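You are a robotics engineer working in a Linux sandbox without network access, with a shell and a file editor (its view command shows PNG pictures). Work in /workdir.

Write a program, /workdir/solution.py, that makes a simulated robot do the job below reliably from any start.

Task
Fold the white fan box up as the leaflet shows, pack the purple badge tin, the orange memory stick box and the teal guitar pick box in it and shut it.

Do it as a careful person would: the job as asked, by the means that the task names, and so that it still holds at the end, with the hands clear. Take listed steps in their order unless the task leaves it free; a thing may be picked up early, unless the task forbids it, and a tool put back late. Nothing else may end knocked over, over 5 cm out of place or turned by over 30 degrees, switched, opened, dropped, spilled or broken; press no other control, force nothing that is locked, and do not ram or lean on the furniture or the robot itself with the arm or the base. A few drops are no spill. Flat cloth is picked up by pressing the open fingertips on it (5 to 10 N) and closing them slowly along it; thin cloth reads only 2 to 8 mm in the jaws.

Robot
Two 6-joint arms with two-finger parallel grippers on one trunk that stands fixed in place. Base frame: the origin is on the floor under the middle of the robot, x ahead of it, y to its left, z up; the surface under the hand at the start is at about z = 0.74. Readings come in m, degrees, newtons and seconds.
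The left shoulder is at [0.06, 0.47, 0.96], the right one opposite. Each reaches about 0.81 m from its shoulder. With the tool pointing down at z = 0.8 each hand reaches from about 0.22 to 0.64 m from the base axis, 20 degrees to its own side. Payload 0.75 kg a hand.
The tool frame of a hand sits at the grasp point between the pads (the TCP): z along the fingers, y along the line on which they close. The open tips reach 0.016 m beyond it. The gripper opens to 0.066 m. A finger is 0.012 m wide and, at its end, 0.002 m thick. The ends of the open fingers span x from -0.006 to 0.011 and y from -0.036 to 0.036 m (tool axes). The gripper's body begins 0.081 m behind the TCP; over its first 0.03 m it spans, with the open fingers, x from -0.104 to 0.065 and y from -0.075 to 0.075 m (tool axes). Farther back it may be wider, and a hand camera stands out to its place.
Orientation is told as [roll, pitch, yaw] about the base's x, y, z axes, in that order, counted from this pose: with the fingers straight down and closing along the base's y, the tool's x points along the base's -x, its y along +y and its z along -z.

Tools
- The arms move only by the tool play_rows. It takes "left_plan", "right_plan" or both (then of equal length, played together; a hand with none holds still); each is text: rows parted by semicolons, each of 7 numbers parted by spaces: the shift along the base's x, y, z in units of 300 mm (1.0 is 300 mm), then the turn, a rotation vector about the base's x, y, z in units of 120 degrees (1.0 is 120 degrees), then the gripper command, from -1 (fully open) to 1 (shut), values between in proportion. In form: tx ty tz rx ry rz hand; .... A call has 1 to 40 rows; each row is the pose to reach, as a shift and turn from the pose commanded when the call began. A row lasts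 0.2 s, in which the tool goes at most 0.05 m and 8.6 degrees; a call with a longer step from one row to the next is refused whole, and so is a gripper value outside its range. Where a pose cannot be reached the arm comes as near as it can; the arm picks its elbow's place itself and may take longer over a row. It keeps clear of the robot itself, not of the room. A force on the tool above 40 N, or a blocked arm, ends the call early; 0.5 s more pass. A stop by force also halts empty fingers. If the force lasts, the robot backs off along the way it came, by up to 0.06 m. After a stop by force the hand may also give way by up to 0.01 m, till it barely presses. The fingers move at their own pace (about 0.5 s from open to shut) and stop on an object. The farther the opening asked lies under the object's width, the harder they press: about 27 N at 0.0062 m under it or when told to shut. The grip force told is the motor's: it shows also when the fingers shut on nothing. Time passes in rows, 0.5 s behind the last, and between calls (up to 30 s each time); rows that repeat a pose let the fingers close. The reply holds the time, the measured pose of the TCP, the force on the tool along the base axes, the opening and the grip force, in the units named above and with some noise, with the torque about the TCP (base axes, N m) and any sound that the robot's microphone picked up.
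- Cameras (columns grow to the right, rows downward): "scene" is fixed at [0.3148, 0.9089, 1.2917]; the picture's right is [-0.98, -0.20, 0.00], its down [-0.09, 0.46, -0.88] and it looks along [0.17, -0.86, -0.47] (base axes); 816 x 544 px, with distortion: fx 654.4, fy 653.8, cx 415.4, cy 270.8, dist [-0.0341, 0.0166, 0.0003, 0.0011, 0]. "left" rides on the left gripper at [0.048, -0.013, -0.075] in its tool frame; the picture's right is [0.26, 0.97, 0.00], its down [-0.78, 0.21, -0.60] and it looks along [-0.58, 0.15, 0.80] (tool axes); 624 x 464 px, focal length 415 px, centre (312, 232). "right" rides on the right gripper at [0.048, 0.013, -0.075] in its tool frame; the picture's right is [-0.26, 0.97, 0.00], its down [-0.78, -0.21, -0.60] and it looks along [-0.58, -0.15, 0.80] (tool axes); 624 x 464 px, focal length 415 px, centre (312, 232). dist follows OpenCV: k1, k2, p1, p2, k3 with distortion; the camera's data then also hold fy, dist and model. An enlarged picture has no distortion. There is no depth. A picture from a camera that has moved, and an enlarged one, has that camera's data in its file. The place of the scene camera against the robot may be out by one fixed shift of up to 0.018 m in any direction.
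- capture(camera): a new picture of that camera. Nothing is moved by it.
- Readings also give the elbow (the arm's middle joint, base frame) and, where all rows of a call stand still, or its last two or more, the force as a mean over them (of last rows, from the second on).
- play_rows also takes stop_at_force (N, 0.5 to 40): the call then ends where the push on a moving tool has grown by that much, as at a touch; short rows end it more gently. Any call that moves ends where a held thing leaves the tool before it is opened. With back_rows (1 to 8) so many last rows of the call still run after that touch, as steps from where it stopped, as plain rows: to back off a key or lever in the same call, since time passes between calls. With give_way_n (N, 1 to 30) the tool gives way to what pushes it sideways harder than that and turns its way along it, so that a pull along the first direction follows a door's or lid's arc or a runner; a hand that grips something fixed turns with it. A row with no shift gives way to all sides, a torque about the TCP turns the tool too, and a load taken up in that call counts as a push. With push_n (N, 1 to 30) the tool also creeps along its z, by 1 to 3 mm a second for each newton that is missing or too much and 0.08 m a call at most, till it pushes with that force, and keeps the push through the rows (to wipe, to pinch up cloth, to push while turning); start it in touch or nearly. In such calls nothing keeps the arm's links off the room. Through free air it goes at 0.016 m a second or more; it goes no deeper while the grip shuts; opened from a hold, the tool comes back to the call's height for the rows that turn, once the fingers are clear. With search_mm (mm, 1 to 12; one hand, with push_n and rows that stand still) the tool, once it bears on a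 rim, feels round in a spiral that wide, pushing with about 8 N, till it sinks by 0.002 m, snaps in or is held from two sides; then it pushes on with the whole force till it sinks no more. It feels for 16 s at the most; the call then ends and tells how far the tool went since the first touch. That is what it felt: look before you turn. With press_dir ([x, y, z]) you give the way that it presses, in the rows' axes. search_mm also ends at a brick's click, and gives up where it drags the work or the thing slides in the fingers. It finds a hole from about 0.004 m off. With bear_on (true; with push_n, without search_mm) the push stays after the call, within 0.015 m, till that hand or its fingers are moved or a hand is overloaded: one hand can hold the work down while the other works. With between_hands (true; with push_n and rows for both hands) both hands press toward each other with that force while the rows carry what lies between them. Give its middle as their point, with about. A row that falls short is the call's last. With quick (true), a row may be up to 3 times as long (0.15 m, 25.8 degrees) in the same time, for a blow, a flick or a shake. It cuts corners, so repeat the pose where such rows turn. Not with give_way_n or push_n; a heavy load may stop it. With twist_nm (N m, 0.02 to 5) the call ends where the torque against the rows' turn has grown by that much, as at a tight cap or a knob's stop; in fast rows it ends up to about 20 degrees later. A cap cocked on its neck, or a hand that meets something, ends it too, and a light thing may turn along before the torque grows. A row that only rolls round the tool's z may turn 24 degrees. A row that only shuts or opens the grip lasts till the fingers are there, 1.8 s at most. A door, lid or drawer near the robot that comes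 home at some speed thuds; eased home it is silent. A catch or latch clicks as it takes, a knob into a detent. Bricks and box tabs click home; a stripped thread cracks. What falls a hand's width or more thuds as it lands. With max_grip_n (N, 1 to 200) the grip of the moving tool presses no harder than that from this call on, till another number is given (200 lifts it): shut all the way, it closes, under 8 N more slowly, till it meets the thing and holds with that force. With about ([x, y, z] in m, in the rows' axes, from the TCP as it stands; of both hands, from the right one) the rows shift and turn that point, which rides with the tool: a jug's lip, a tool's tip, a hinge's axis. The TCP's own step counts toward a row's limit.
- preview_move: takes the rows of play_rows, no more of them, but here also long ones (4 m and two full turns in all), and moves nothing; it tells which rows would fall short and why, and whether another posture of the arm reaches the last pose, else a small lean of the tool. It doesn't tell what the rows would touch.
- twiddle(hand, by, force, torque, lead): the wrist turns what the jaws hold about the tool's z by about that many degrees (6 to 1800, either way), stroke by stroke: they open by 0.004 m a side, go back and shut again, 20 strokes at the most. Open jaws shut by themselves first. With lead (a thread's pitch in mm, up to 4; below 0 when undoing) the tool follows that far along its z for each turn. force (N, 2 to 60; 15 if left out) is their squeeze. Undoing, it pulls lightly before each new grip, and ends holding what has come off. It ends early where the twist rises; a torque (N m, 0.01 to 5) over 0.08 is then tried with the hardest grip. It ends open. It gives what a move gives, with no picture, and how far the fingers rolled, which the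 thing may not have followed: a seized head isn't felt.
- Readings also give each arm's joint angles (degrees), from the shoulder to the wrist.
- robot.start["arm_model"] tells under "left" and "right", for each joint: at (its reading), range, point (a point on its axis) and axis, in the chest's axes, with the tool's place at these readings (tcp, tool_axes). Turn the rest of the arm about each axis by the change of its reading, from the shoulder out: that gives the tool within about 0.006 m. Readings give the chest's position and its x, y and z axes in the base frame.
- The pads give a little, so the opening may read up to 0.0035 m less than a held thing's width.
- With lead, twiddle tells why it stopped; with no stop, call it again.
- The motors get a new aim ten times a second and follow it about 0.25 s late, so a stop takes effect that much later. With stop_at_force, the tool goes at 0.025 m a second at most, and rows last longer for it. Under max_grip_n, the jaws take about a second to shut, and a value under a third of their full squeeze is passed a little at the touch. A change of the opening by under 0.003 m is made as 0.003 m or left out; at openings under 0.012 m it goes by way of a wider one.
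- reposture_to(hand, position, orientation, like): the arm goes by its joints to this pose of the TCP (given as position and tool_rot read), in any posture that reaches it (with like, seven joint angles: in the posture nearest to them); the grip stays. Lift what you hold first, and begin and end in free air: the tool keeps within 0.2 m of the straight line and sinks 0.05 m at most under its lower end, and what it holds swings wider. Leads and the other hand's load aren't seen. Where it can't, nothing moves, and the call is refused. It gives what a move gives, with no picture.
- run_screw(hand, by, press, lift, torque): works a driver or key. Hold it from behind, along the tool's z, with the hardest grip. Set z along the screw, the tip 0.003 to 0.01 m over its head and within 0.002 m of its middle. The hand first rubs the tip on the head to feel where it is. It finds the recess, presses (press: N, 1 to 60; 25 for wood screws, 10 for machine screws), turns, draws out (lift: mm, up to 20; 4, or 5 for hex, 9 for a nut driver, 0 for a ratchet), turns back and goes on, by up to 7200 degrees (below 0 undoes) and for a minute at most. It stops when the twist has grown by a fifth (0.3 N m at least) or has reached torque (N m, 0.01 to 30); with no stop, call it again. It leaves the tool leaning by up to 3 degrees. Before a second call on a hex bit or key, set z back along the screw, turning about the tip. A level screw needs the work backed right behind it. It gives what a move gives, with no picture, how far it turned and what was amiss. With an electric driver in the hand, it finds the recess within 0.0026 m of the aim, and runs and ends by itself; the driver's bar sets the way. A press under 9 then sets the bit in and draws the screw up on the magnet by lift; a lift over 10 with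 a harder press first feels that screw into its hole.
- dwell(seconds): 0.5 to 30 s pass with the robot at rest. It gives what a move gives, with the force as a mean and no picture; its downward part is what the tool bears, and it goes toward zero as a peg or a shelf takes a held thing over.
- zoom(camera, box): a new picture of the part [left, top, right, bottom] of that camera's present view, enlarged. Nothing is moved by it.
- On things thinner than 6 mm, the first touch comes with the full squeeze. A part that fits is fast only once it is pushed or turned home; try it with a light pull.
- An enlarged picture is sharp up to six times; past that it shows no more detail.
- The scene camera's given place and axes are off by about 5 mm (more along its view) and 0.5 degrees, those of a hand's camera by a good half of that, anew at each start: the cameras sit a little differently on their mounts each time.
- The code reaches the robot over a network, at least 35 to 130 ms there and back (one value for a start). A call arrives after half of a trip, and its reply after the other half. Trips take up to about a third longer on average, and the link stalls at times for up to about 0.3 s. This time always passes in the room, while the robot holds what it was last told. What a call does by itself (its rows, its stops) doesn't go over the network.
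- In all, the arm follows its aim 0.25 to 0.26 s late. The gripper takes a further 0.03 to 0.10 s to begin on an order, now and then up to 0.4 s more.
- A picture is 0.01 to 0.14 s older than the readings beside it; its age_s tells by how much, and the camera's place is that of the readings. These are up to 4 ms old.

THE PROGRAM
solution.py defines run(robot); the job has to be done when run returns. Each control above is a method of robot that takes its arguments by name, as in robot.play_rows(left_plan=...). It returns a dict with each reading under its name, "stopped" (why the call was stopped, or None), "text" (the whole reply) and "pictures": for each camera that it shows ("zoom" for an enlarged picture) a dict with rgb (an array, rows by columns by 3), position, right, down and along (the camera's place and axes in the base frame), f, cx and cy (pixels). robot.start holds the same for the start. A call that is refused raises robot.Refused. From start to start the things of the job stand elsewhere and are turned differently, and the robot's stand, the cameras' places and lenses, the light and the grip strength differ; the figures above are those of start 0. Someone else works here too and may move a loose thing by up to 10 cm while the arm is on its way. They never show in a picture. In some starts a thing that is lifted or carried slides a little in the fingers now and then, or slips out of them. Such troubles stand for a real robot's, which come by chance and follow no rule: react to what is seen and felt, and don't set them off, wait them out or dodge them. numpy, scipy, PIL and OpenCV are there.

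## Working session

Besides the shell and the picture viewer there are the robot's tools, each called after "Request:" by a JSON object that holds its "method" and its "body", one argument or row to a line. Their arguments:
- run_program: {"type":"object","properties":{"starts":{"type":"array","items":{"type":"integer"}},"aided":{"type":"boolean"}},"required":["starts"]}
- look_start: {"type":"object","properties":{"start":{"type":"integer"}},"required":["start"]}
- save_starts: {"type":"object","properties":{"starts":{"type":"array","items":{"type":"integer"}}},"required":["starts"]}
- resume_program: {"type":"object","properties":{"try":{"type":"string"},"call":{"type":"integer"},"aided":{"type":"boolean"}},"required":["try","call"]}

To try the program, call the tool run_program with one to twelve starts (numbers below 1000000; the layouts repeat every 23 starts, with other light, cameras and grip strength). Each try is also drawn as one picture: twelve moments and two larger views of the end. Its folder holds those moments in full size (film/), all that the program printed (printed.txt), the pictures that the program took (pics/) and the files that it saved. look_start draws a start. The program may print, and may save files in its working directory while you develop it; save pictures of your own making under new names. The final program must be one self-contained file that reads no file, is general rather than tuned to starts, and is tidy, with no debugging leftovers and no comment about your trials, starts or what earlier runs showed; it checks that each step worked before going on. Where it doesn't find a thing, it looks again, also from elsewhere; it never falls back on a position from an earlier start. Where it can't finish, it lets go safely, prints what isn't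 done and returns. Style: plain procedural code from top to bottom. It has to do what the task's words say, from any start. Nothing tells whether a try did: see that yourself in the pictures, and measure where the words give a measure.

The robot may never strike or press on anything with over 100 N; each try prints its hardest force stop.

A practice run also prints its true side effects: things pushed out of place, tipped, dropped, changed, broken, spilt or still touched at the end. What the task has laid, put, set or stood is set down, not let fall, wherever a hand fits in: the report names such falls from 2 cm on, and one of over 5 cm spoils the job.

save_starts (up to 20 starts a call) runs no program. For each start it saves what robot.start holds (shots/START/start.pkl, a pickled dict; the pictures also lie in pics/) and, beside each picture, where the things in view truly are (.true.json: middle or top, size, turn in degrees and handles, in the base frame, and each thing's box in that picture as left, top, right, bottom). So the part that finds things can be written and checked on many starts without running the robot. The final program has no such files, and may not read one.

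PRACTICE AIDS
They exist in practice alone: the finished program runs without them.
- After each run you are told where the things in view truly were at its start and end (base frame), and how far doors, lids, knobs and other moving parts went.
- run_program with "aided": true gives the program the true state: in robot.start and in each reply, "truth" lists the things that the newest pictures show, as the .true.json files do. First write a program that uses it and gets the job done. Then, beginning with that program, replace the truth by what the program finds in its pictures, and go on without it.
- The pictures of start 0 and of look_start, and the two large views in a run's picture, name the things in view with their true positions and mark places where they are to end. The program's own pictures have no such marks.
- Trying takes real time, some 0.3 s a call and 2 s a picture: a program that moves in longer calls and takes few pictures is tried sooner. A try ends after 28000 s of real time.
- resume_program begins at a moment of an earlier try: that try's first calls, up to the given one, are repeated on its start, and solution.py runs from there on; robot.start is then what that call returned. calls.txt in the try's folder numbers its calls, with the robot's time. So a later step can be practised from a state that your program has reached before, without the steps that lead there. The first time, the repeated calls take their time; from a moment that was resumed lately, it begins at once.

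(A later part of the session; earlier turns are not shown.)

```bash
cd /workdir && cat src/c_cal.py src/e_goods.py
```

```text
# ---------------------------------------------------------------- looking

ON_TABLE = np.array([1, 1, .01, .002, .002, 6])
MOUNT_DOUBT = [.003] * 3 + [.005] * 3
TABLE_DEPTH, OVERHANG = .67, .055  # from the table's near edge to the foot of the ledge, and how far the ledge's top juts out


def place(x, y, yaw):
    return pose([x, y, TABLE - .0005], rot(UP, yaw))


def find_ledge():
    """Find the table as a green strip in the scene camera's picture; the ledge runs along its far side."""
    pic = dict(STATE['scene'])
    grid = np.mgrid[-.1:1.2:.01, -.5:1:.01, TABLE:1].reshape(3, -1).T
    px = project(pic, camera_pose(pic), grid)[0].round().astype(int)
    seen = ((px >= 0) & (px < pic['rgb'].shape[1::-1])).all(1)
    grid, (column, row) = grid[seen], px[seen].T
    tint = np.column_stack([c[row, column] for c in channels(pic)[1:]])
    bare = colours(pic)['table'][row, column] & (np.linalg.norm(grid - [.5, .25, TABLE], axis=1) < .25)
    if not bare.any():
        raise Stuck('the table was not found')
    votes = (np.linalg.norm(tint - np.median(tint[bare], axis=0), axis=1) < .1) - .4
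    rated = []
    for towards in range(-60, 61, 2):
        depth = grid @ [cos(towards), sin(towards), 0]
        rated += [(votes[(depth < far) & (depth > far - TABLE_DEPTH)].sum(), towards, far) for far in np.arange(.7, 1.1, .01)]
    _, towards, far = max(rated)
    print('ledge', towards, far)  # DEV
    STATE['ledge'] = np.array([cos(towards), sin(towards), 0]), far - OVERHANG


def off_ledge(points):
    """How far these points keep in front of the ledge."""
    normal, offset = STATE['ledge']
    return np.min(offset - points @ normal)


def station(x, y, yaw, hand=(0, 0)):
    """The box's pose at a working place. It is swung round the left shoulder if the hand, which gets as far as
    this u, v, would meet the ledge."""
    options = [turn_about(shoulder('left'), UP, -turn) @ place(x, y, yaw) for turn in range(25)]
    return next((T for T in options if off_ledge(apply(T, [*hand, 0])) > .025), options[-1])


def park(h):
    travel(h, postures(h, pose([.3, .35, 1.05] if h == 'left' else [.33, -.35, 1.17], rot([0, 1, 0], -15) @ DOWN))[0], OPEN)


def viewing_posture(h, target, distance, tilt, towards, spin):
    """Joint angles with which the hand's camera looks at a point from this far, tilted towards a heading."""
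    R = rot([-sin(towards), cos(towards), 0], -tilt) @ rot(UP, spin) @ DOWN
    ray = unit([-.45, .1 if h == 'left' else -.1, .9])
    T = pose(target - R @ (np.array([.048, 0, -.075]) + ray * distance), R)
    if T[2, 3] < TABLE + .09 or (R @ ray)[2] > -.6:
        return None
    return next((q for q in postures(h, T) if q[4] > 0 and abs(q[3]) < 80 and joint_room(h, q) > 5
                 and off_bar(h, q) > .03 and off_ledge(np.vstack(arm_bodies(h, q, OPEN))) > 0), None)


def overview(h, target, distance=.27, aside=0):
    """A picture of the hand's camera from above a point, taken with its wrist turned as little as possible, or by aside."""
    for tilt in (0, 15, 30, 45):
        options = [viewing_posture(h, target, distance, tilt, heading(target - shoulder(h)), spin) for spin in range(0, 360, 15)]
        options = [q for q in options if q is not None]
        if options:
            travel(h, min(options, key=lambda q: np.abs(q - ARM[h]['q'] - [0, 0, 0, 0, 0, aside]).sum()), OPEN)
            return look(h)
    raise Stuck('the %s camera gets no view' % h)


def find_blank():
    """Search the table for the flat blank: with the scene camera, and failing that with the left hand's."""
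    for spot in (None, (.42, .2), (.42, .4), (.42, 0)):
        BOX.update(pose=place(*(spot or (.42, .2)), 0), angles=dict.fromkeys(PANELS, 0.0))
        view = look_from_afar(BOX['pose'][:3, 3], .55) if spot is None else overview('left', BOX['pose'][:3, 3], .42)
        view['slack'] = 12
        search(view, .27, 180)
        share, expected = fit([view], {'box': ON_TABLE * .01}, (20, 14, 10, 6, 4, 2, 1.5))
        print('blank', spot, expected, share)  # DEV
        if share > .6 and expected > 120:
            return
    raise Stuck('the flat box was not found')


def calibration_postures(h, area, count):
    """Very different postures in which the hand's camera sees this stretch of the blank."""
    rng = np.random.default_rng(1)
    options = [viewing_posture(h, apply(BOX['pose'], [rng.uniform(-.06, .06), rng.uniform(*area), 0]), rng.uniform(.22, .36),
                               rng.uniform(0, 45), rng.uniform(0, 360), rng.uniform(0, 360)) for _ in range(600)]
    options = [q for q in options if q is not None]
    if len(options) < count:
        raise Stuck('the %s camera gets no view' % h)
    chosen = [min(options, key=lambda q: np.abs(q - ARM[h]['q']).sum())]
    while len(chosen) < count:
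        chosen.append(max(options, key=lambda q: min(np.linalg.norm((q - c) * [2, 1, 1, 1.5, 1.5, .7]) for c in chosen)))
    return chosen


def calibrate(h, area, count=8):
    """Look at the card from several postures and work out the arm's joint offsets and its camera's place.
    The first joint's offset does not show in this way."""
    chosen, believed, views = calibration_postures(h, area, count), BOX['pose'], []
    while chosen:
        with suppress(Stuck):
            travel(h, chosen.pop(int(np.argmin([np.abs(q - ARM[h]['q']).max() for q in chosen]))), OPEN, .08)
            views.append(look(h))
    doubt = np.array([.01, .8, .8, 2.5, 1.5, 2])
    rng = np.random.default_rng(0)
    for attempt in range(12):
        offset = rng.normal(size=6) * doubt * (attempt > 0)
        ARM[h].update(q=ARM[h]['q'] - ARM[h]['offset'] + offset, offset=offset)
        SEEN[h], BOX['pose'] = np.zeros(6), believed
        fit([dict(view) for view in views], {'box': ON_TABLE * .02, h + ' joints': 1.5 * doubt}, (70, 60, 50, 40, 30, 22, 16, 12, 8))
        share, _ = fit([dict(view) for view in views], {'box': ON_TABLE * .005, h + ' joints': doubt, h: MOUNT_DOUBT}, (8, 5, 3, 2, 1.5, 1, 1))
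        print(h, '%.2f' % share, ARM[h]['offset'], SEEN[h] * 1000)  # DEV
        if share > .62 - .01 * attempt:
            return
    BOX['pose'] = believed
    raise Moved


def calibrate_right():
    """Calibrate the right arm on the lid, then turn both arms about their first joints until they see it in the same place."""
    seen = {'left': BOX['pose']}
    calibrate('right', (.1, .24), 7)
    seen['right'], BOX['pose'] = BOX['pose'], seen['left']
    lid = corners((-.06, .06), (.07, .2), (0,))

    def turned(h, degrees):
        return turn_about(apply(ARM[h]['chest'], ARM[h]['point'][0]), UP, degrees)

    def misfit(x):
        left, right = (apply(turned(h, a) @ seen[h], lid) for h, a in zip(HANDS, x))
        return np.r_[(left - right)[:, :2].ravel() / .004, x / 1.5]
    x = least_squares(misfit, [0, 0]).x
    print('waists', x, '%.1f' % np.abs(misfit(x)).max())  # DEV
    if np.abs(misfit(x)).max() > 2.7:
        raise Moved
    for h, a in zip(HANDS, x):
        change = np.r_[a * ARM[h]['axis'][0][2], np.zeros(5)]
        ARM[h].update(offset=ARM[h]['offset'] + change, q=ARM[h]['q'] + change)
    C = camera_pose(STATE['scene'])
    mount = inv(C) @ turned('left', x[0]) @ C @ shifted(SEEN['scene'])
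    SEEN['scene'], BOX['pose'] = np.r_[mount[:3, 3], log(mount[:3, :3])], turned('left', x[0]) @ BOX['pose']


def calibrate_scene():
    """Work out how the scene camera sits, from the blank whose place is known."""
    known = BOX['pose']
    view = look_from_afar(apply(known, [0, .05, 0]), .32)
    search(view, .07, 5)
    SEEN['scene'] = np.r_[camera_pose(view)[:3, :3].T @ (known[:3, 3] - BOX['pose'][:3, 3]), 0, 0, 0]
    BOX['pose'] = known
    share, _ = fit([view], {'scene': [.03] * 3 + [.01] * 3}, (20, 14, 10, 6, 4, 2, 1.5, 1))  # DEV+
    print('scene %.2f' % share, SEEN['scene'] * 1000)  # DEV


def match(views, searched, turn, leave_out):
    """Fit the box's place to the pictures, if need be after searching one of them, without changing the model.
    Returns the share of the edges found, the model and the trimmed pictures."""
    before, views = dict(BOX), [dict(view) for view in views]
    if searched is not None:
        search(views[searched], .14, turn)
    fit(views, {'box': ON_TABLE * .008}, (14, 10, 6), leave_out)
    share, expected = fit(views, {'box': ON_TABLE * .004, **bent_creases(leave_out)}, (5, 4, 2.5, 1.5), leave_out)
    after = dict(BOX)
    BOX.update(before)
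    return share * min(expected / 60, 1), after, views


def bent_creases(but):
    return {name: 1.5 for name, angle in BOX['angles'].items() if angle and name not in but}


def sight(target, leave_out, aside):
    """Find the box's place with the left hand's camera and the scene camera. Returns their pictures."""
    misses = 0
    for _ in range(6):
        centre = apply(BOX['pose'], target)
        views = [dict(overview('left', centre, .27 + .04 * misses, aside + 70 * (misses > 1)), slack=2),
                 dict(look_from_afar(centre, .36 if misses else .24), slack=5)]
        for view in views:
            channels(view)
        matches = [match(views, None, 0, leave_out)]
        if matches[0][0] < .72 or apart(matches[0][1]['pose'], BOX['pose'])[0] > .006:
            matches += [match(views, i, 180 if misses else 45, leave_out) for i in (0, 1)]
        share, model, views = max(matches, key=lambda m: m[0])
        print('  mt', *['%.2f/%.0f' % (m[0], 1000 * apart(m[1]['pose'], BOX['pose'])[0]) for m in matches], end='')  # DEV
        if share > (.3 if misses and apart(model['pose'], BOX['pose'])[0] < .012 else .5):
            BOX.update(model)
            if np.linalg.norm(apply(BOX['pose'], target) - centre) < .04:
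                return views
        else:
            print(' LOST')  # DEV
            misses += 1
    raise Stuck('the box was lost from sight')


def survey(guesses=(), u=0.0, v=0.0):
    """Look at the box around u, v and bring the model up to date. guesses lists the creases that may have changed, each with
    its least and greatest angle. One that is not found there is sought more widely, from another side too."""
    names, views = [name for name, _, _ in guesses], []
    BOX['angles'].update({name: (low + high) / 2 for name, low, high in guesses})
    for aside, wider in ((0, 0), (70, 25)):
        views += sight([u, v, .02], names, aside)
        scores = [sweep(views, name, low - wider, high + wider / 2) for name, low, high in guesses]
        if min(scores, default=99) > 10:
            break
    share, _ = fit(views, {'box': ON_TABLE * .002, **bent_creases(names), **dict.fromkeys(names, 3)}, (3, 2, 1.5, 1))  # DEV+
    BOX['last survey'] = [(name, BOX['angles'][name] - 20, BOX['angles'][name] + 20) for name in names], u, v
    compare(' sv %.2f %s' % (share, np.round(scores)), names)  # DEV
    return views


def refresh(h, least=.45):
    """Take the box's place from the hand's camera, close up."""
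    before = BOX['pose']
    share, expected = fit([look(h)], {'box': ON_TABLE * .004}, (8, 5, 3, 2, 1))
    print('r%.2f/%.0f' % (share, 1000 * apart(before, BOX['pose'])[0]), end=' ')  # DEV
    if share < least and expected > 25:
        BOX['pose'] = before
        if not BOX.get('confirmed'):
            raise Moved


# ---------------------------------------------------------------- the goods
# A good's frame: origin in the middle of its underside, x along its length.

GOODS = {'badge tin': (.05, .05, .018), 'memory stick box': (.07, .032, .017), 'pick box': (.052, .038, .017)}
BOARD = .009
# Each good's place u, v in the box, the heading of the fingers there (0: closing along v) and the turns of the grasps that suit it
SLOTS = {'badge tin': (-.027, -.012, 90, range(0, 360, 30)), 'memory stick box': (0, .039, 0, (0, 180)),
         'pick box': (.032, -.012, 90, (0, 180))}


def solid(name):
    """Corner points of a good."""
    length, width, height = GOODS[name]
    if length == width:
        return np.array([(width / 2 * cos(a), width / 2 * sin(a), z) for a in range(0, 360, 10) for z in (0, height)])
    return corners((-length / 2, length / 2), (-width / 2, width / 2), (0, height))


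def colours(view):
    """Masks of what has the colour of each good, of the board and of the table."""
    r, g, b = np.log(cv2.GaussianBlur(view['rgb'].astype(np.float32), (0, 0), 1) + 12).transpose(2, 0, 1)
    red, blue = r - g, b - g
    return {'badge tin': (blue > .27) & (blue > red + .05), 'memory stick box': (red > .55) & (blue < -.2) & (r > 4.3),
            'pick box': (red < -.38) & (np.abs(blue) < .17), 'board': (red > .1) & (blue < -.05),
            'table': (red > -.42) & (red + blue < -.12) & (red < .05) & (blue > -.45)}


def on_plane(view, px, z):
    C = view_pose(view)
    rays = pixel_rays(view, C, np.asarray(px, float))
    return C[:3, 3] + rays * ((z - C[2, 3]) / np.minimum(rays[:, 2], -.05))[:, None]


def fit_outline(view, name, px, z):
    """Pose of a good, resting at height z, whose outline matches the hull of these pixels; and the misfit in mm.
    Its sides may be too dark to show their colour."""
    C = view_pose(view)
    ways = np.array([(cos(a), sin(a)) for a in range(0, 360, 10)])
    extreme = px[(px @ ways.T).argmax(0)]
    blocked = cv2.dilate(np.pad(view['hidden'][1:-1, 1:-1], 1, constant_values=1), np.ones((7, 7), np.uint8))
    whole = blocked[extreme[:, 1], extreme[:, 0]] == 0
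    middle = on_plane(view, [extreme.mean(0)], z + .012)[0]
    per_mm = view['f'] / project(view, C, middle[None])[1][0] / 1000

    def at(x):
        return pose([middle[0] + x[0] / 1000, middle[1] + x[1] / 1000, z], rot(UP, x[2]))

    def misfit(x):
        model = project(view, C, apply(at(x), solid(name)))[0] @ ways.T
        seen, top, sides = (extreme * ways).sum(1) + .5, model[1::2].max(0), model.max(0)
        return np.r_[(np.maximum(seen - sides, 0) + whole * np.minimum(seen - top, 0)) / per_mm, x[:2] * .02]
    best = min((least_squares(misfit, [0, 0, yaw], loss='soft_l1', max_nfev=25) for yaw in (1, 46, 91, 136)), key=lambda r: r.cost)
    return at(best.x), np.sqrt((best.fun ** 2).sum() / whole.sum()) if whole.mean() > .4 else np.inf


def locate(view, name):
    """The pose of a good in this picture, or None."""
    masks = colours(view)
    mask = cv2.morphologyEx((masks[name] & (view['hidden'] == 0)).astype(np.uint8), cv2.MORPH_OPEN, np.ones((2, 2), np.uint8))
    reach = int(.012 * view['f'] / (view_pose(view)[2, 3] - TABLE - .02))
    _, labels, stats, _ = cv2.connectedComponentsWithStats(cv2.dilate(mask, np.ones((reach, reach), np.uint8)))
    for label in 1 + np.argsort(-stats[1:, cv2.CC_STAT_AREA])[:4]:
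        px = np.argwhere((labels == label) & (mask > 0))[:, ::-1]
        x, y, _ = on_plane(view, [px.mean(0)], TABLE + .02)[0]
        if len(px) < 150 or not (.2 < x < .8 and abs(y) < .7):
            continue
        hull = cv2.fillConvexPoly(np.zeros_like(mask), cv2.convexHull(px.astype(np.int32)), 1)
        around = (cv2.dilate(hull, np.ones((2 * reach, 2 * reach), np.uint8)) > hull) & (view['hidden'] == 0)
        on_board = masks['board'][around].sum() > .5 * around.sum()
        T, misfit = fit_outline(view, name, px, TABLE + (THICK if on_card([x, y, TABLE]) else BOARD * on_board))
        print('m%.1f' % misfit, end=' ')  # DEV
        if misfit < 4:
            return T
    return None


def on_card(point):
    u, v, _ = apply(inv(BOX['pose']), point)
    return abs(u) < .085 and -.06 < v < .27


def find_good(name, last=None):
    """Look for a good where it was last seen, then over the rest of the table."""
    spots = [(.42, -.13), (.4, .1), (.42, -.28), (.37, .33), (.55, -.1), (.55, .15), (.33, -.1)]
    for aside in (0, 70):
        for spot in ([] if last is None else [last[:2, 3]]) + spots:
            h = 'left' if spot[1] > .05 else 'right'
            make_way(h)
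            T = locate(overview(h, np.r_[spot, TABLE + .01], .25 if isinstance(spot, np.ndarray) else .34, aside), name)
            if T is not None:
                good_error(name, T)  # DEV
                return T
    raise Stuck('the %s was not found' % name)


def make_way(h):
    """Park the other hand, if it is near the middle."""
    other = HANDS[h == 'left']
    if abs(aim(other)[1, 3]) < .33 or aim(other)[2, 3] < .95:
        park(other)


def grasp(turn, tilt, sway=0):
    """Tool pose in a good's frame; at turn 0 the fingers close across its width."""
    R = rot(UP, turn) @ rot([1, 0, 0], sway) @ rot([0, 1, 0], tilt) @ DOWN
    return pose([0, 0, .0055 + .004 * abs(sin(tilt)) + .01 * abs(sin(sway))] - R @ [.0025, 0, TIP], R)


def easiest(h, options):
    """Of a dict of tool poses, the joint room and key of the one that the arm takes most easily."""
    rated = [(min(joint_room(h, q), joint_room(h, ik(h, lifted(T, .07), q)), 15), np.abs(q - ARM[h]['q']).max(), key)
             for key, T in options.items() for q in postures(h, T) if q[4] > 0]
    return max(rated, default=(-99, 0, None), key=lambda r: r[0] - r[1] / 60)[::2]


def plan_packing(name, T):
    """The grasp with which the left hand takes a good and, in the box frame, the tool pose in which it sets it down; or None."""
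    u, v, closing, turns = SLOTS[name]
    room, turn = easiest('left', {turn: T @ grasp(turn, 0) for turn in turns})
    slots = {spin: pose([u, v, THICK]) @ grasp(spin, 0) for spin in (closing, closing + 180)}
    return (grasp(turn, 0), slots[easiest('left', {spin: BOX['pose'] @ S for spin, S in slots.items()})[1]]) if room > 3 else None


def free_spot():
    """A bare spot of the table that both hands reach."""
    make_way('left')
    view = overview('left', np.array([.34, .09, TABLE]), .33)
    bare = np.pad(colours(view)['table'] & (view['hidden'] == 0), 1)
    disc = np.array([(r * cos(a), r * sin(a), 0) for r in (.012, .028, .046) for a in range(0, 360, 12)])
    spots = [np.array([x, y, TABLE]) for x in np.arange(.3, .41, .02) for y in np.arange(0, .2, .015)]
    for spot in sorted(spots, key=lambda p: np.linalg.norm(p - shoulder('right'))):
        px = np.clip(project(view, view_pose(view), spot + disc)[0] + 1.5, 0, np.array(bare.shape[::-1]) - 1).astype(int)
        if np.hypot(*(spot - shoulder('left'))[:2]) < .53 and bare[px[:, 1], px[:, 0]].mean() > .97:
            return spot
    raise Stuck('there is no bare spot between the hands')


def plan_relay(name, T, spot):
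    """The hand and grasp that take a good from where it lies, and the tool pose in which they set it on this spot."""
    length, width, _ = GOODS[name]
    turns = range(0, 360, 30 if length == width else 90 if length < .055 else 180)
    for sway, steepest in ((0, 25), (0, 33), (8, 33), (15, 33), (15, 41)):
        rated = []
        for h in HANDS:
            for tilt in (t for t in (0, 15, -15, 25, -25, 33, -33, 41, -41) if abs(t) <= steepest):
                goals = {spin: pose(spot) @ grasp(spin, tilt) for spin in range(0, 360, 20)}
                here, turn = easiest(h, {(turn, s): T @ grasp(turn, tilt, s) for turn in turns for s in {sway, -sway}})
                there, spin = easiest(h, goals)
                if min(here, there) > 2:
                    rated.append((min(here, there) - abs(tilt), h, grasp(turn[0], tilt, turn[1]), goals[spin]))
        if rated:
            return max(rated, key=lambda r: r[0])[1:]
    raise Stuck('the %s is out of reach' % name)


def take(h, name, T, G):
    """Pick a good up with this grasp. Returns the tool pose in which it was taken, or None if the hand is empty."""
    make_way(h)
    travel(h, choose(h, [[T @ G @ pose([0, 0, -.06]), T @ G]])[1], OPEN, .06)
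    seen = locate(look(h), name)
    for aside in (.035, -.035):
        if seen is None:
            with suppress(Stuck):
                move(h, [T @ G @ pose([.02, aside, -.12])])
                seen = locate(look(h), name)
    if seen is None or apart(seen, T)[0] > .03:
        return None
    good_error(name, seen)  # DEV
    length, width, _ = GOODS[name]
    turn = (heading((inv(T) @ seen)[:, 0]) + 90) % 180 - 90
    if abs(turn) > 25 and length != width:
        return None
    T = pose(seen[:3, 3], T[:3, :3] @ rot(UP, turn * (length != width)))
    across_it = length if abs(G[0, 1]) > .7 else width
    move(h, [T @ G @ pose([0, 0, -back]) for back in (.05, .035, .018, 0)], min(across_it + .022, OPEN), step=.012)
    settle(h, .0015)
    move(h, [T @ G] * 7, 0, max_grip_n=10)
    say('took %s' % name, h)  # DEV
    if abs(opening(h) + .001 - across_it) > .006 or STATE['reply'][h + '_grip_force'] < 3:
        release(h)
        return None
    ARM[h]['load'] = [apply(inv(G), solid(name) * [1.15, 1.15, 1])]
    move(h, [lifted(T @ G, .02), lifted(T @ G, .06)], step=.015)
    return T @ G


def release(h):
    move(h, [aim(h)] * 3, min(opening(h) + .009, OPEN))
    move(h, [aim(h) @ pose([0, 0, -.025]), lifted(aim(h), .07)], step=.015)
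    ARM[h]['load'] = []


def go_over(h, T):
    travel(h, choose(h, [[lifted(T, .06), T]])[1], clear=.06)


def set_down(h, T):
    """Lower what the hand holds, if it is still there, until the tool is at this pose, and let go."""
    if opening(h) > .02:
        move(h, [lifted(T, .02), lifted(T, .005)], step=.012)
        settle(h, .0015)
        move(h, [T] * 3, push=-1.5 * UP)
        say('set', h)  # DEV
    release(h)


def is_packed(name, T):
    u, v, _ = apply(inv(BOX['pose']) @ T, solid(name)).T
    return np.abs(u).max() < .068 and v.min() > -.047 and v.max() < .063
```

```bash
cd /workdir && sed -n 1,260p src/d_fold.py
```

```text
# ---------------------------------------------------------------- folding

EDGES = {'sideL': ('sideL', -131.7, 0), 'sideR': ('sideR', 131.7, 0), 'wingL': ('wingL', -119.2, 0), 'wingR': ('wingR', 119.2, 0),
         'inner': ('inner', 0, -164.3), 'front': ('top', 0, -121), 'tuck': ('tuck', 0, 278.7)}
HELD_BY_FRONT = ('sideL', 'sideR', 'front_earL', 'front_earR')
ROLL_LINE = -.035  # where along the box the left hand rolls the front wall
LID_LINE = -.025  # where along the box both hands work on the lid


def crease_frame(name, along=0.0):
    """On the underside of the parent panel at a crease: x towards the flap, y along the crease, z to the inside."""
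    parent, point, axis, _, _ = PANELS[name]
    y = -np.r_[axis, 0.0]
    place = np.r_[point, 0] / 1000 + np.abs(y) * along
    return BOX['pose'] @ panel_poses({**BOX['angles'], 'top': 0})[parent] @ pose(place, np.column_stack([np.cross(y, UP), y, UP]))


def across(x, z, lean, gap, side, finger=-1):
    """Tool pose in a crease frame, closing across the crease and leaning inwards, with the tip of the inner (-1)
    or outer (1) finger at x, z."""
    closing = np.array([cos(lean), 0, sin(lean)])
    R = axes([sin(lean), 0, -cos(lean)], side * closing)
    return pose(np.array([x, 0, z]) - finger * closing * gap / 2 - R @ [.0025, 0, TIP], R)


def path(h, frame, steps):
    """A plan through (pose in the frame, opening) steps."""
    plan = []
    for T, gap in steps:
        plan += line(h, [frame @ T], gap, .012, 7.5, plan[-1][0] if plan else None)
    return plan


def follow(h, frame, steps, **options):
    return play({h: path(h, frame, steps)}, **options)


def flap_gap(angle, length, anchor, lean):
    """Opening at which the outer finger touches a flap at this angle while the inner tip stands on its anchor."""
    turn = angle - lean
    to_hinge = np.array([anchor, -THICK / 2])
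    if turn > 90:
        return (THICK / 2 + to_hinge @ [sin(angle), -cos(angle)]) / sin(turn)
    edge = to_hinge + length * np.array([cos(angle), sin(angle)]) + THICK / 2 * np.array([sin(angle), -cos(angle)])
    return edge @ [cos(lean), sin(lean)] - .09 * max(edge @ [-sin(lean), cos(lean)], 0)


def pinch_plan(start, goal, length, anchor, most):
    """A list of (flap angle, lean, opening) for a pinch whose inner tip stands this far from the crease."""
    first = -2.5 if start < 8 else 0
    angles = np.linspace(start, goal, int((goal - start) / 4) + 2)
    leans = np.linspace(first, most, 200)
    steps, lean = [], first
    for a in angles:
        # The edge keeps its place on the pad while it is lifted by friction; later it slides on the leaning finger.
        up_pad = length * sin(a - leans) - anchor * sin(leans)
        held = length * sin(start - first) - anchor * sin(first)
        lean = max(lean, leans[np.abs(up_pad - held).argmin()] if a < 90 else 0, most * np.clip((a - 70) / 45, -1, 1))
        if lean >= most and a - lean < 47 and steps and steps[-1][1] >= most:
            break
        gap = flap_gap(a, length, anchor, lean)
        if a - lean > 90 and (anchor * cos(lean) < length * cos(180 - a + lean) + .002 or anchor * sin(lean) / sin(a - lean) < .016):
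            break
        steps.append((a, lean, gap))
    return [s for i, s in enumerate(steps) if s[0] < 30 or (len(steps) - i) % 2]


def flap(name):
    """How steep and how long a flap is, from its crease to the edge that the outer finger takes."""
    panel, u, v = EDGES[name]
    edge = apply(inv(crease_frame(name)) @ BOX['pose'] @ panel_poses(BOX['angles'])[panel], [u / 1000, v / 1000, THICK / 2])
    return np.degrees(np.arctan2(edge[2] - THICK / 2, edge[0])), np.hypot(edge[2] - THICK / 2, edge[0])


def pinch_entry(name):
    """For a flap as it stands: its angle and length, the inner tip's distance from the crease, how much farther out the hand
    has to come down, and from which height."""
    start, length = flap(name)
    anchor = min(OPEN - .006 - length * cos(start), length - .003)
    if name != 'front':
        return start, length, anchor, .003, .02 + length * sin(start)
    x, z = roof_point(*(BOX['angles'][k] for k in ('front', 'top', 'inner')), .0433)
    return start, length, anchor, max(x + .009 - OPEN + anchor, .005), z + .02


def pinch(h, name, goal, along=0.0, most=38):
    """One fingertip holds the card down beside the crease, the other lifts the flap and bends it towards this angle."""
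    start, length, anchor, wide, height = pinch_entry(name)
    steps = pinch_plan(start, goal, length, anchor, most)
    first, (_, lean, last) = steps[0][1], steps[-1]
    frame = crease_frame(name, along)
    i, q = choose(h, [[frame @ across(wide - anchor, z, a, g, side) for z, a, g in ((height, first, OPEN), (0, first, OPEN), (0, lean, last))]
                      for side in (1, -1)])
    side = (1, -1)[i]
    travel(h, q, OPEN)
    refresh(h)
    start, length, anchor, wide, height = pinch_entry(name)
    steps = pinch_plan(start, goal, length, anchor, most)
    first, low = steps[0][1], .011 + max(wide - anchor, 0) * np.tan(np.radians(min(start, 45)))
    follow(h, crease_frame(name, along), [(across(wide - anchor, z, first, OPEN, side), OPEN) for z in (height - .01, low)]
           + [(across(-anchor, .01, first, OPEN, side), OPEN)])
    refresh(h)
    frame = crease_frame(name, along)
    tip = lambda: (0, -side * opening(h) / 2, TIP)  # DEV
    push = -(15 if start < 15 else 12 if start < 50 else 10) * UP - 3 * frame[:3, 0]
    follow(h, frame, [(across(-anchor, z, first - .5, OPEN, side), OPEN) for z in (.008, .004, THICK, THICK)], push=-8 * UP)
    deep = .011 if start < 50 else .006
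    follow(h, frame, [(across(-anchor, THICK, first, steps[0][2], side), steps[0][2] - deep)] * 5,
           max_grip_n=10 if start < 50 else 30, push=push)
    felt = opening(h), STATE['reply'][h + '_grip_force']  # DEV
    if start < 50 and abs(opening(h) - steps[0][2]) < .007:
        anchor += opening(h) + .001 - steps[0][2]
        steps = pinch_plan(start, goal, length, anchor, most)
    way = [(across(-anchor, THICK, lean, gap, side), gap - np.interp(lean, (10, 35), (deep, .007 if start < 8 else .0045)))
           for a, lean, gap in steps]
    done = follow(h, frame, way[1:] + way[-1:], push=push)
    say('%s %.0f>%.0f rm%.0f an%.0f (%.0f/%.0f)' % (SHORT[name], start, steps[-1][0], STATE['room'], anchor * 1000, felt[0] * 1000, felt[1]), h, tip())  # DEV
    here = inv(frame) @ tool(h)
    lean, x = np.degrees(np.arcsin(here[0, 2])), apply(here, [0, -side * opening(h) / 2, TIP])[0]
    _, eased, gap = next(s for s in steps if s[0] > .6 * (steps[-1][0] - 12) - 8 or s is steps[-1])
    eased, gap = min(eased, lean), max(gap + .002, opening(h))
    way = [(lean + (eased - lean) * t, opening(h) + (gap - opening(h)) * t) for t in np.r_[0, 0, np.linspace(0, 1, 8)]]
    follow(h, frame, [(across(x, THICK, a, g, side), g) for a, g in way], push=-4 * UP * done, despite='stopped')
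    if name == 'front':
        follow(h, frame, [(across(x + dx, z, a, OPEN, side), OPEN) for dx, z, a in ((0, THICK, eased), (0, .014, 0), (.012, .02, 0), (.012, .085, 0))])
    else:
        move(h, [aim(h)] * 2 + [aim(h) @ pose([0, 0, -.012]), aim(h) @ pose([0, 0, -.06])], min(opening(h) + .008, OPEN))


def tilt_for(h, point):
    """How far the fingers have to point away from the shoulder to reach a place on the table."""
    return np.interp(np.hypot(*(point - shoulder(h))[:2]), (.53, .62, .7), (0, 18, 40))


def reaching(h, point, tilt=None, spin=0):
    """Tool pose with the fingertips at a point, tilted so that they point away from the shoulder."""
    R = rot(UP, heading(point - shoulder(h))) @ rot([0, 1, 0], -(tilt_for(h, point) if tilt is None else tilt)) @ rot(UP, spin) @ DOWN
    return pose(point - R @ [.0025, 0, TIP], R)


def drag(h, spot):
    """Draw the flat blank along under the fingertips until the middle of its floor is at this spot."""
    way = [reaching(h, p + THICK * UP) for p in np.linspace(BOX['pose'][:3, 3], spot, 4)]
    _, q = choose(h, [[lifted(way[0], .05)] + way])
    travel(h, q, 0)
    move(h, [lifted(way[0], .012), lifted(way[0], .003)], step=.015)
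    move(h, way[:1] * 3 + way + way[-1:], step=.015, push=-7 * UP + 3 * unit(spot - BOX['pose'][:3, 3]))
    let_go(h)
    BOX['pose'] = pose(spot, BOX['pose'][:3, :3])


def nudged(turn):
    """Where the flat blank gets to when it is turned by a push on a wing."""
    return BOX['pose'] @ turn_about([0, -.105, 0], UP, turn)


def nudge(h, turn, height):
    """Turn the flat blank by pushing a wing's edge with the pad of one finger, this far clear of the table.
    False if the fingertip caught on the table."""
    s = np.sign(turn)

    def at(angle, side):
        edge = nudged(angle) @ pose([s * .1192, .19, height], rot(UP, 90 - 90 * s))
        tilt = tilt_for(h, edge[:3, 3]) * edge[:3, 1] @ unit(edge[:3, 3] - shoulder(h))
        return edge @ pose([0, 0, .004 * abs(sin(tilt))], rot([1, 0, 0], tilt)) @ across(0, 0, -8, OPEN, side, 1)
    angles = np.linspace(-3 * s, turn, 8)
    i, q = choose(h, [[lifted(at(angles[0], side), .06)] + [at(a, side) for a in angles] for side in (1, -1)])
    travel(h, q, OPEN)
    refresh(h)
    way = [at(a, (1, -1)[i]) for a in angles]
    move(h, [lifted(way[0], .012), lifted(way[0], .004)] + way[:1] * 2, step=.012)
    free = move(h, way + way[-1:], step=.008, stop_at_force=24)
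    say('nudge', h)  # DEV
    move(h, [aim(h) @ pose([0, (1, -1)[i] * .004, -.008]), lifted(aim(h), .06)])
    BOX['pose'] = nudged(turn * free)
    return free


def carry(h, goal):
    """Take the box by a side wall and slide it to this pose."""
    start = BOX['pose']
    grips = [pose([s * .0865, 0, .023 + TIP], rot(UP, spin) @ DOWN) for s in (-1, 1) for spin in (90, -90)]
    i, q = choose(h, [[lifted(start @ G, .05)] + [between(start, goal, t) @ G for t in np.linspace(0, 1, 5)] for G in grips])
    travel(h, q, .04)
    refresh(h)
    start, G = BOX['pose'], grips[i]
    out = pose([np.sign(G[0, 3]) * .006, 0, 0])
    move(h, [start @ out @ G], .032, step=.015)
    move(h, [start @ G] * 4, 0, max_grip_n=25)
    say('wall', h)  # DEV
    move(h, [between(start, goal, t) @ G for t in np.linspace(0, 1, 5)[1:]], step=.015, turn=5)
    move(h, [goal @ out @ G] * 2, .028)
    move(h, [lifted(aim(h), .06)])
    BOX['pose'] = goal
    say('carried rm%.0f' % STATE['room'], h)  # DEV


def hold_lid():
    """Press the lid's end on the table with the right hand's fingertips, and keep pressing."""
    point = apply(BOX['pose'], [0, .255, THICK])
    for spin in (90, -90):
        T = reaching('right', point, max(tilt_for('right', point) + 1, 20), spin)
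        _, q = choose('right', [[lifted(T, .04), T]])
        if off_bar('right', ik('right', T, q)) > .05:
            break
    travel('right', q, .03)
    move('right', [lifted(T, .008), T], step=.01)
    move('right', [T] * 4, push=-10 * UP)
    say('hold rm%.0f' % STATE['room'], 'right')  # DEV


def let_go(h):
    move(h, [aim(h)] * 2 + [lifted(aim(h), .05)])


def fold_ear(h, name, goal):
    """Take an ear between the fingers and turn it about its crease."""
    parent, point, _, outline, _ = PANELS[name]
    right, back = np.sign(outline[0][0]), np.sign(point[1])

    def at(angle, side, up=0.0):
        ear = BOX['pose'] @ panel_poses({**BOX['angles'], parent: 86, name: angle})[name]
        R = axes([-right, 0, 0], [0, 0, side])
        return ear @ pose(np.array([right * (.114 + up), point[1] / 1000 + back * .036, THICK / 2]) - R @ [.0025, 0, TIP], R)
    start = BOX['angles'][name]
    angles = np.linspace(start, goal, int((goal - start) / 10) + 2)
    i, q = choose(h, [[at(start, side, .04)] + [at(a, side) for a in angles] for side in (1, -1)])
    side = (1, -1)[i]
    travel(h, q, .03, .06)
    refresh(h)
    move(h, [at(start, side)], step=.012)
    move(h, [at(start, side)] * 3, 0, max_grip_n=200)
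    move(h, [at(a, side) for a in angles] + [at(goal, side)], turn=8)
    rest = .6 * (goal - 12)
    move(h, [at(a, side) for a in np.linspace(goal, rest, 6)], turn=8)
    move(h, [at(rest, side)] * 2 + [at(rest, side, .04)], .016)


def roof_point(front, top, inner, down):
    """In the front crease's frame: a point on the outside of the inner wall, this far from its crease."""
    def way(a):
        return np.array([cos(a), sin(a)])
    return (np.array([0, THICK / 2]) + .045 * way(front) + .007 * way(front + top) + down * way(front + top + inner)
            + THICK / 2 * way(front + top + inner - 90))


def roll_plan():
    """Two lists of (inner tip's x, z, lean, opening) in the front crease's frame. The inner fingertip pushes the wall up by
    the inner wall's root; then, with the outer finger backing the wall, it folds the inner wall over and slides down inside."""
    rest = np.array([BOX['angles'][k] for k in ('front', 'top', 'inner')])
    upright = np.array([89, rest[1] + 7, rest[2] + 7])
    tips = [roof_point(*(rest + (upright - rest) * [t, t ** .3, t ** .3]), .007) for t in np.linspace(0, 1, 8)]
    raising = [(x, z, -40, .023) for x, z in [tips[0] + [.01, .01]] + tips]
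    rolling = [(x, z, lean, (THICK / 2 + .001 - x) / cos(lean)) for x, z, lean in (
        (-.0135, .048, -39), (-.0145, .045, -37), (-.0155, .041, -32), (-.017, .036, -24), (-.0185, .03, -14), (-.02, .024, -4), (-.021, .018, 5))]
    return raising, rolling


def roll_front():
    """Roll the front wall over with the left hand, which ends with the double wall clamped between its fingers.
```

```bash
cd /workdir && sed -n 261,500p src/d_fold.py
```

```text
    False if it does not."""
    h, raising, rolling = 'left', *roll_plan()
    x, z, lean, gap = raising[0]
    frame = crease_frame('front', ROLL_LINE)
    _, q = choose(h, [[frame @ across(x + .015, z + .04, lean, gap, 1)] + [frame @ across(*s, 1) for s in (raising + rolling)[::2]]])
    travel(h, q, gap)
    refresh(h)
    frame = crease_frame('front', ROLL_LINE)
    tip = lambda: (0, -opening(h) / 2, TIP)  # DEV
    raising, rolling = ([(across(*s, 1), s[3]) for s in steps] for steps in roll_plan())
    follow(h, frame, raising[:1], max_grip_n=200)
    for steps, inwards, down in ((raising[1:], 2, 2), (rolling[:3], 1, 6), (rolling[3:], 1, 2)):
        done = follow(h, frame, steps, push=-inwards * frame[:3, 0] - down * UP)
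        say('roll rm%.0f' % STATE['room'], h, tip())  # DEV
        if not done:
            move(h, [aim(h) @ pose([0, 0, -.08])], .026, step=.015)
            return False
    follow(h, frame, [(across(.002, .02, 2, max(gap, .01), 1, 1), gap) for gap in np.r_[np.linspace(.022, .006, 8), 0, 0]])
    say('shut', h, tip())  # DEV
    BOX['angles'].update(dict.fromkeys(HELD_BY_FRONT, 89), front=90, top=60, inner=120)
    return .005 < opening(h) < .013


def haul(goals):
    """Slide the box, which the left hand holds, through these poses."""
    BOX['pose'] = BOX['pose'] @ pose([0, apply(inv(BOX['pose']) @ tool('left'), TIP * UP)[1] + .066, 0])
    held = inv(BOX['pose']) @ aim('left')
    way = [BOX['pose']] + goals
    move('left', [between(A, B, t) @ held for A, B in zip(way, way[1:]) for t in np.linspace(0, 1, 5)[1:]], step=.015, turn=5)
    BOX['pose'] = pose((tool('left')[:3, 3] - aim('left')[:3, 3]) * [1, 1, 0]) @ goals[-1]
    say('hauled', 'left')  # DEV


def unclamp():
    move('left', [aim('left')] * 3, .03)
    move('left', [aim('left')] * 2 + [lifted(aim('left'), .08)], .06)


def seat_tabs():
    """The right hand presses on top of the double wall while the left eases and tightens its clamp, till the tabs
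    click into their slots. False if they do not."""
    def at(z, spin):
        point = apply(BOX['pose'], [.06, -.064, z])
        return reaching('right', point, tilt_for('right', point) + 3, spin)
    i, q = choose('right', [[at(.11, spin), at(.045, spin)] for spin in (90, -90)])
    spin = (90, -90)[i]
    travel('right', q, OPEN)
    with suppress(Moved):
        refresh('right', .3)
    move('right', [at(z, spin) for z in (.1, .1, .1, .062, .056, .053)], 0, step=.012)
    move('right', [at(.051, spin)] * 4, push=-6 * UP)
    move('right', [at(.0485, spin)] * 4, push=-17 * UP)
    say('top rm%.0f gap %.0f' % (STATE['room'], 1000 * body_gap(joints('left'), joints('right'))), 'right')  # DEV
    height, seated = tool('right')[2, 3], False
    for _ in range(6):
        last = seated
        for gap in (.013, 0):
            grip('left', gap)
            seated |= 'click' in STATE['reply']['text'] or height - tool('right')[2, 3] > .002
            print('%.1f' % (1000 * (height - tool('right')[2, 3])), end=' ')  # DEV
        if last:
            break
    say('seated %s' % seated, 'right')  # DEV
    let_go('right')
    return seated


def bend_strip(h, anchor=.003):
    """Crease the narrow strip between front wall and inner wall: one fingertip stands in its crease, the other turns it up."""
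    reach, height = roof_point(0, BOX['angles']['top'], BOX['angles']['inner'], .0433) - [.045, 0]
    wide = min(reach + anchor + .012, OPEN)
    frame = crease_frame('top')
    i, q = choose(h, [[frame @ across(-anchor, z, lean, gap, side) for z, lean, gap in ((height + .015, 0, wide), (0, 0, wide), (0, 45, .003))]
                      for side in (1, -1)])
    side = (1, -1)[i]
    tip = lambda: (0, -side * opening(h) / 2, TIP)  # DEV
    travel(h, q, wide)
    refresh(h)
    follow(h, crease_frame('top'), [(across(-anchor - .002, .01, 0, wide, side), wide)])
    refresh(h)
    frame = crease_frame('top')
    push = -13 * UP - 5 * frame[:3, 0]
    follow(h, frame, [(across(-anchor, z, 0, wide, side), wide) for z in (.008, .004, THICK, THICK)], push=-8 * UP)
    follow(h, frame, [(across(-anchor, THICK, 0, gap, side), gap - .003) for gap in np.r_[np.linspace(wide, .012, 12), .012]], push=push, max_grip_n=18)
    for leans in ((0, 5, 10), (15, 20, 25, 30), (35, 40, 45, 45)):
        follow(h, frame, [(across(-anchor, THICK, lean, np.interp(lean, (0, 45), (.011, .005)), side), 0) for lean in leans], push=push,
               max_grip_n=18 if leans[0] < 10 else 200)
    say('strip rm%.0f' % STATE['room'], h, tip())  # DEV
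    easing = (45, .008), (45, .008), (38, .014), (30, .02), (20, .026), (10, .032), (5, .036)
    follow(h, frame, [(across(-anchor - .001, THICK, lean, gap, side), gap) for lean, gap in easing], push=-4 * UP, despite='stopped')
    move(h, [aim(h)] * 2 + [aim(h) @ pose([0, 0, -.07])])


def from_front(x, z, gap=0):
    """In the back crease's frame: the right hand's pose with its upper fingertip at x, z, and its opening."""
    return across(x, z, 38, gap, -1, 1), gap


def steady():
    """Hold the box with the right hand: one fingertip on top of the front wall, the other before it.
    Returns how the box as the right hand sees it is shifted from where the left hand sees it."""
    way = [from_front(-.1335, z, .008) for z in (.1, .058, .053, .047)]
    _, q = choose('right', [[crease_frame('back', LID_LINE) @ T for T, _ in way]])
    travel('right', q, OPEN)
    known = BOX['pose']
    refresh('right', .3)
    shift, BOX['pose'] = BOX['pose'] @ inv(known), known
    for _ in range(4):
        frame = shift @ crease_frame('back', LID_LINE)
        grip('right', .008, max_grip_n=200)
        follow('right', frame, way)
        follow('right', frame, way[-1:] * 4, push=-8 * UP + 2 * frame[:3, 0])
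        height = apply(inv(frame) @ tool('right'), [0, -opening('right') / 2, TIP])[2]
        say('steady rm%.0f z%.1f sh%s' % (STATE['room'], height * 1000, (1000 * (inv(known) @ shift @ known)[:2, 3]).round()), 'right')  # DEV
        if .0425 < height < .051:
            return shift
        follow('right', frame, [from_front(-.1335, z, .016) for z in (.05, .053, .06, .1)])
        shift = pose(frame[:3, 0] * (.005 if height < .046 else -.005)) @ shift
    raise Moved


def lift_lid():
    """Take the lid up by its tuck, so that it stays raised and a finger gets behind it."""
    h, creases = 'left', ('back', 'lid', 'tuck')
    start = np.array([BOX['angles'][name] for name in creases])
    raised, rest = np.array([62, 26, start[2] - 13]), np.array([26, 12, start[2] - 6])

    def at(angles, side, up=0.0):
        tuck = BOX['pose'] @ panel_poses({**BOX['angles'], **dict(zip(creases, angles))})['tuck']
        return tuck @ pose([.04, .262 + up, THICK / 2], axes([0, -1, 0], [0, 0, side])) @ pose([-.0025, 0, -TIP])
    way = np.linspace(start, raised, 8)
    i, q = choose(h, [[at(start, side, .04)] + [at(a, side) for a in way] for side in (1, -1)])
    side = (1, -1)[i]
    travel(h, q, .03, .07)
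    refresh(h)
    move(h, [at(start, side)], step=.012)
    move(h, [at(start, side)] * 3, 0, max_grip_n=200)
    move(h, [at(a, side) for a in way] + [at(raised, side)], step=.02)
    say('lifted rm%.0f gap %.0f' % (STATE['room'], 1000 * body_gap(joints('left'), joints('right'))), h)  # DEV
    move(h, [at(a, side) for a in np.linspace(raised, rest, 5)], step=.02)
    move(h, [at(rest, side)] * 2 + [at(rest, side, .04)], .024)
    BOX['angles'].update(back=24, lid=8)


def on_lid(back, lid, down, tuck=None):
    """In the back crease's frame: a point on the outside of the lid, or of the tuck, this far from the crease between them."""
    def way(a):
        return np.array([cos(a), sin(a)])
    corner = np.array([0, THICK / 2]) + .0452 * way(back) + .1281 * way(back + lid)
    slope = back + lid + (tuck or 0)
    return corner + (down if tuck else -down) * way(slope) + THICK / 2 * way(slope - 90)


def from_behind(lid, side, clear=0.0):
    """The left hand's pose and opening with one fingertip on the lid and the other behind the upright back wall."""
    x, z = on_lid(90, lid, .074)
    return across(x, z, -np.degrees(np.arccos((THICK / 2 + clear - x) / .062)), .062, side), .062


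def raising_plan(side):
    """The upper fingertip gets under the lid's end, pushes the lid upright, slides down it and presses the back wall home."""
    tips = []
    for back, lid in np.linspace((BOX['angles']['back'], BOX['angles']['lid']), (66, 24), 5):
        steep = max(back + lid, 60)
        tips.append(on_lid(back, lid, 0) - .02 * np.array([cos(steep), sin(steep)]))
    tips = [tips[0] + [.04, .007], tips[0] + [.008, -.006]] + tips + [on_lid(68, 24, .05), on_lid(70, 25, .074), on_lid(80, 35, .074)]
    return [(across(*tip, -55, .062, side), .062) for tip in tips] + [from_behind(lid, side, .005) for lid in (44, 50)]


def insist(h, push):
    """Press harder, until the hand is as low as it is meant to be. Returns the push that this takes."""
    for _ in range(4):
        high = tool(h)[2, 3] - aim(h)[2, 3]
        if high < .0012 or push[2] < -12:
            break
        push = push - 600 * min(high, .005) * UP
        move(h, [aim(h)] * 3, push=push)
    return push


def shut_lid(shift):
    """The left hand folds the lid over and backs the rear wall; the right turns the tuck in and guides it behind the front wall."""
    frame = crease_frame('back', LID_LINE)
    back, front_frame = frame[:3, 0], shift @ frame
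    i, q = choose('left', [[frame @ T for T, _ in raising_plan(side) + [from_behind(90, side)]] for side in (1, -1)])
    side = (1, -1)[i]
    tip = lambda: (0, -side * opening('left') / 2, TIP)  # DEV
    travel('left', ik('left', lifted(fk('left', q), .06), q), .062, .16)
    follow('left', frame, raising_plan(side), max_grip_n=200)
    say('lid rm%.0f side %d' % (STATE['room'], side), 'left', tip())  # DEV
    follow('right', front_frame, [from_front(*p) for p in (
        (-.1335, .05, .016), (-.1335, .053, .016), (-.136, .062, .016), (-.14, .064, .016), (-.163, .062, .016), (-.163, .06, .016),
        (-.163, .055, 0), (-.162, .04, 0), (-.16, .037, 0), (-.145, .036, 0))])
    say('off', 'right')  # DEV
    push = -2 * UP - back
    follow('left', frame, [from_behind(lid, side, clear) for lid, clear in ((55, .004), (60, .002), (63, 0), (63, 0))], push=push)
    push = insist('left', push)
    say('lid %.1f' % push[2], 'left', tip())  # DEV
    bent = BOX['angles']['tuck']
    x, z = on_lid(90, 63, .023, bent)
    follow('right', front_frame, [from_front(*p) for p in ((-.162, .045), (x - .03, z), (x - .01, z + .01))])
    say('at tuck', 'right')  # DEV
    follow('right', front_frame, [from_front(*on_lid(90, 63, .023, a)) for a in np.linspace(bent, 108, 7)], push=2 * back)
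    say('turned', 'right')  # DEV
    lids = np.r_[np.linspace(63, 79, 8), 79]
    tips = [on_lid(90, lid, np.interp(lid, (75, 79), (.023, .016)), np.interp(lid, (70, 79), (108, 102))) for lid in lids]
    play({'left': path('left', frame, [from_behind(lid, side) for lid in lids]),
          'right': path('right', front_frame, [from_front(*p) for p in tips])}, push={'left': push, 'right': 3 * back})
    push = insist('left', push)
    say('in', 'right'); say('%.1f' % push[2], 'left', tip())  # DEV
    follow('right', front_frame, [from_front(*p) for p in ((-.13, .057), (-.147, .063), (-.16, .1))])
    say('out', 'left', tip())  # DEV
    follow('left', frame, [from_behind(lid, side, .003) for lid in (82, 85, 87, 87)], push=-2 * UP, stop_at_force=18)
    say('down', 'left', tip())  # DEV
    follow('left', frame, [(pose([x, 0, z]) @ from_behind(87, side)[0], .062) for x, z in ((.003, .004), (.01, .015), (.01, .08))])
    BOX['angles'].update(back=89, lid=87, tuck=92)


def press_lid():
    """Press the lid home near its front edge."""
    def at(z, spin):
        return BOX['pose'] @ pose([0, -.04, z + TIP], rot(UP, spin) @ DOWN)
    spins = (0, 180)
    i, q = choose('left', [[at(.1, spin), at(.047, spin)] for spin in spins])
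    travel('left', q, .05)
    move('left', [at(z, spins[i]) for z in (.07, .05, .048, .048)], step=.006, push=-5 * UP, stop_at_force=22)
    say('pressed', 'left')  # DEV
    let_go('left')
```

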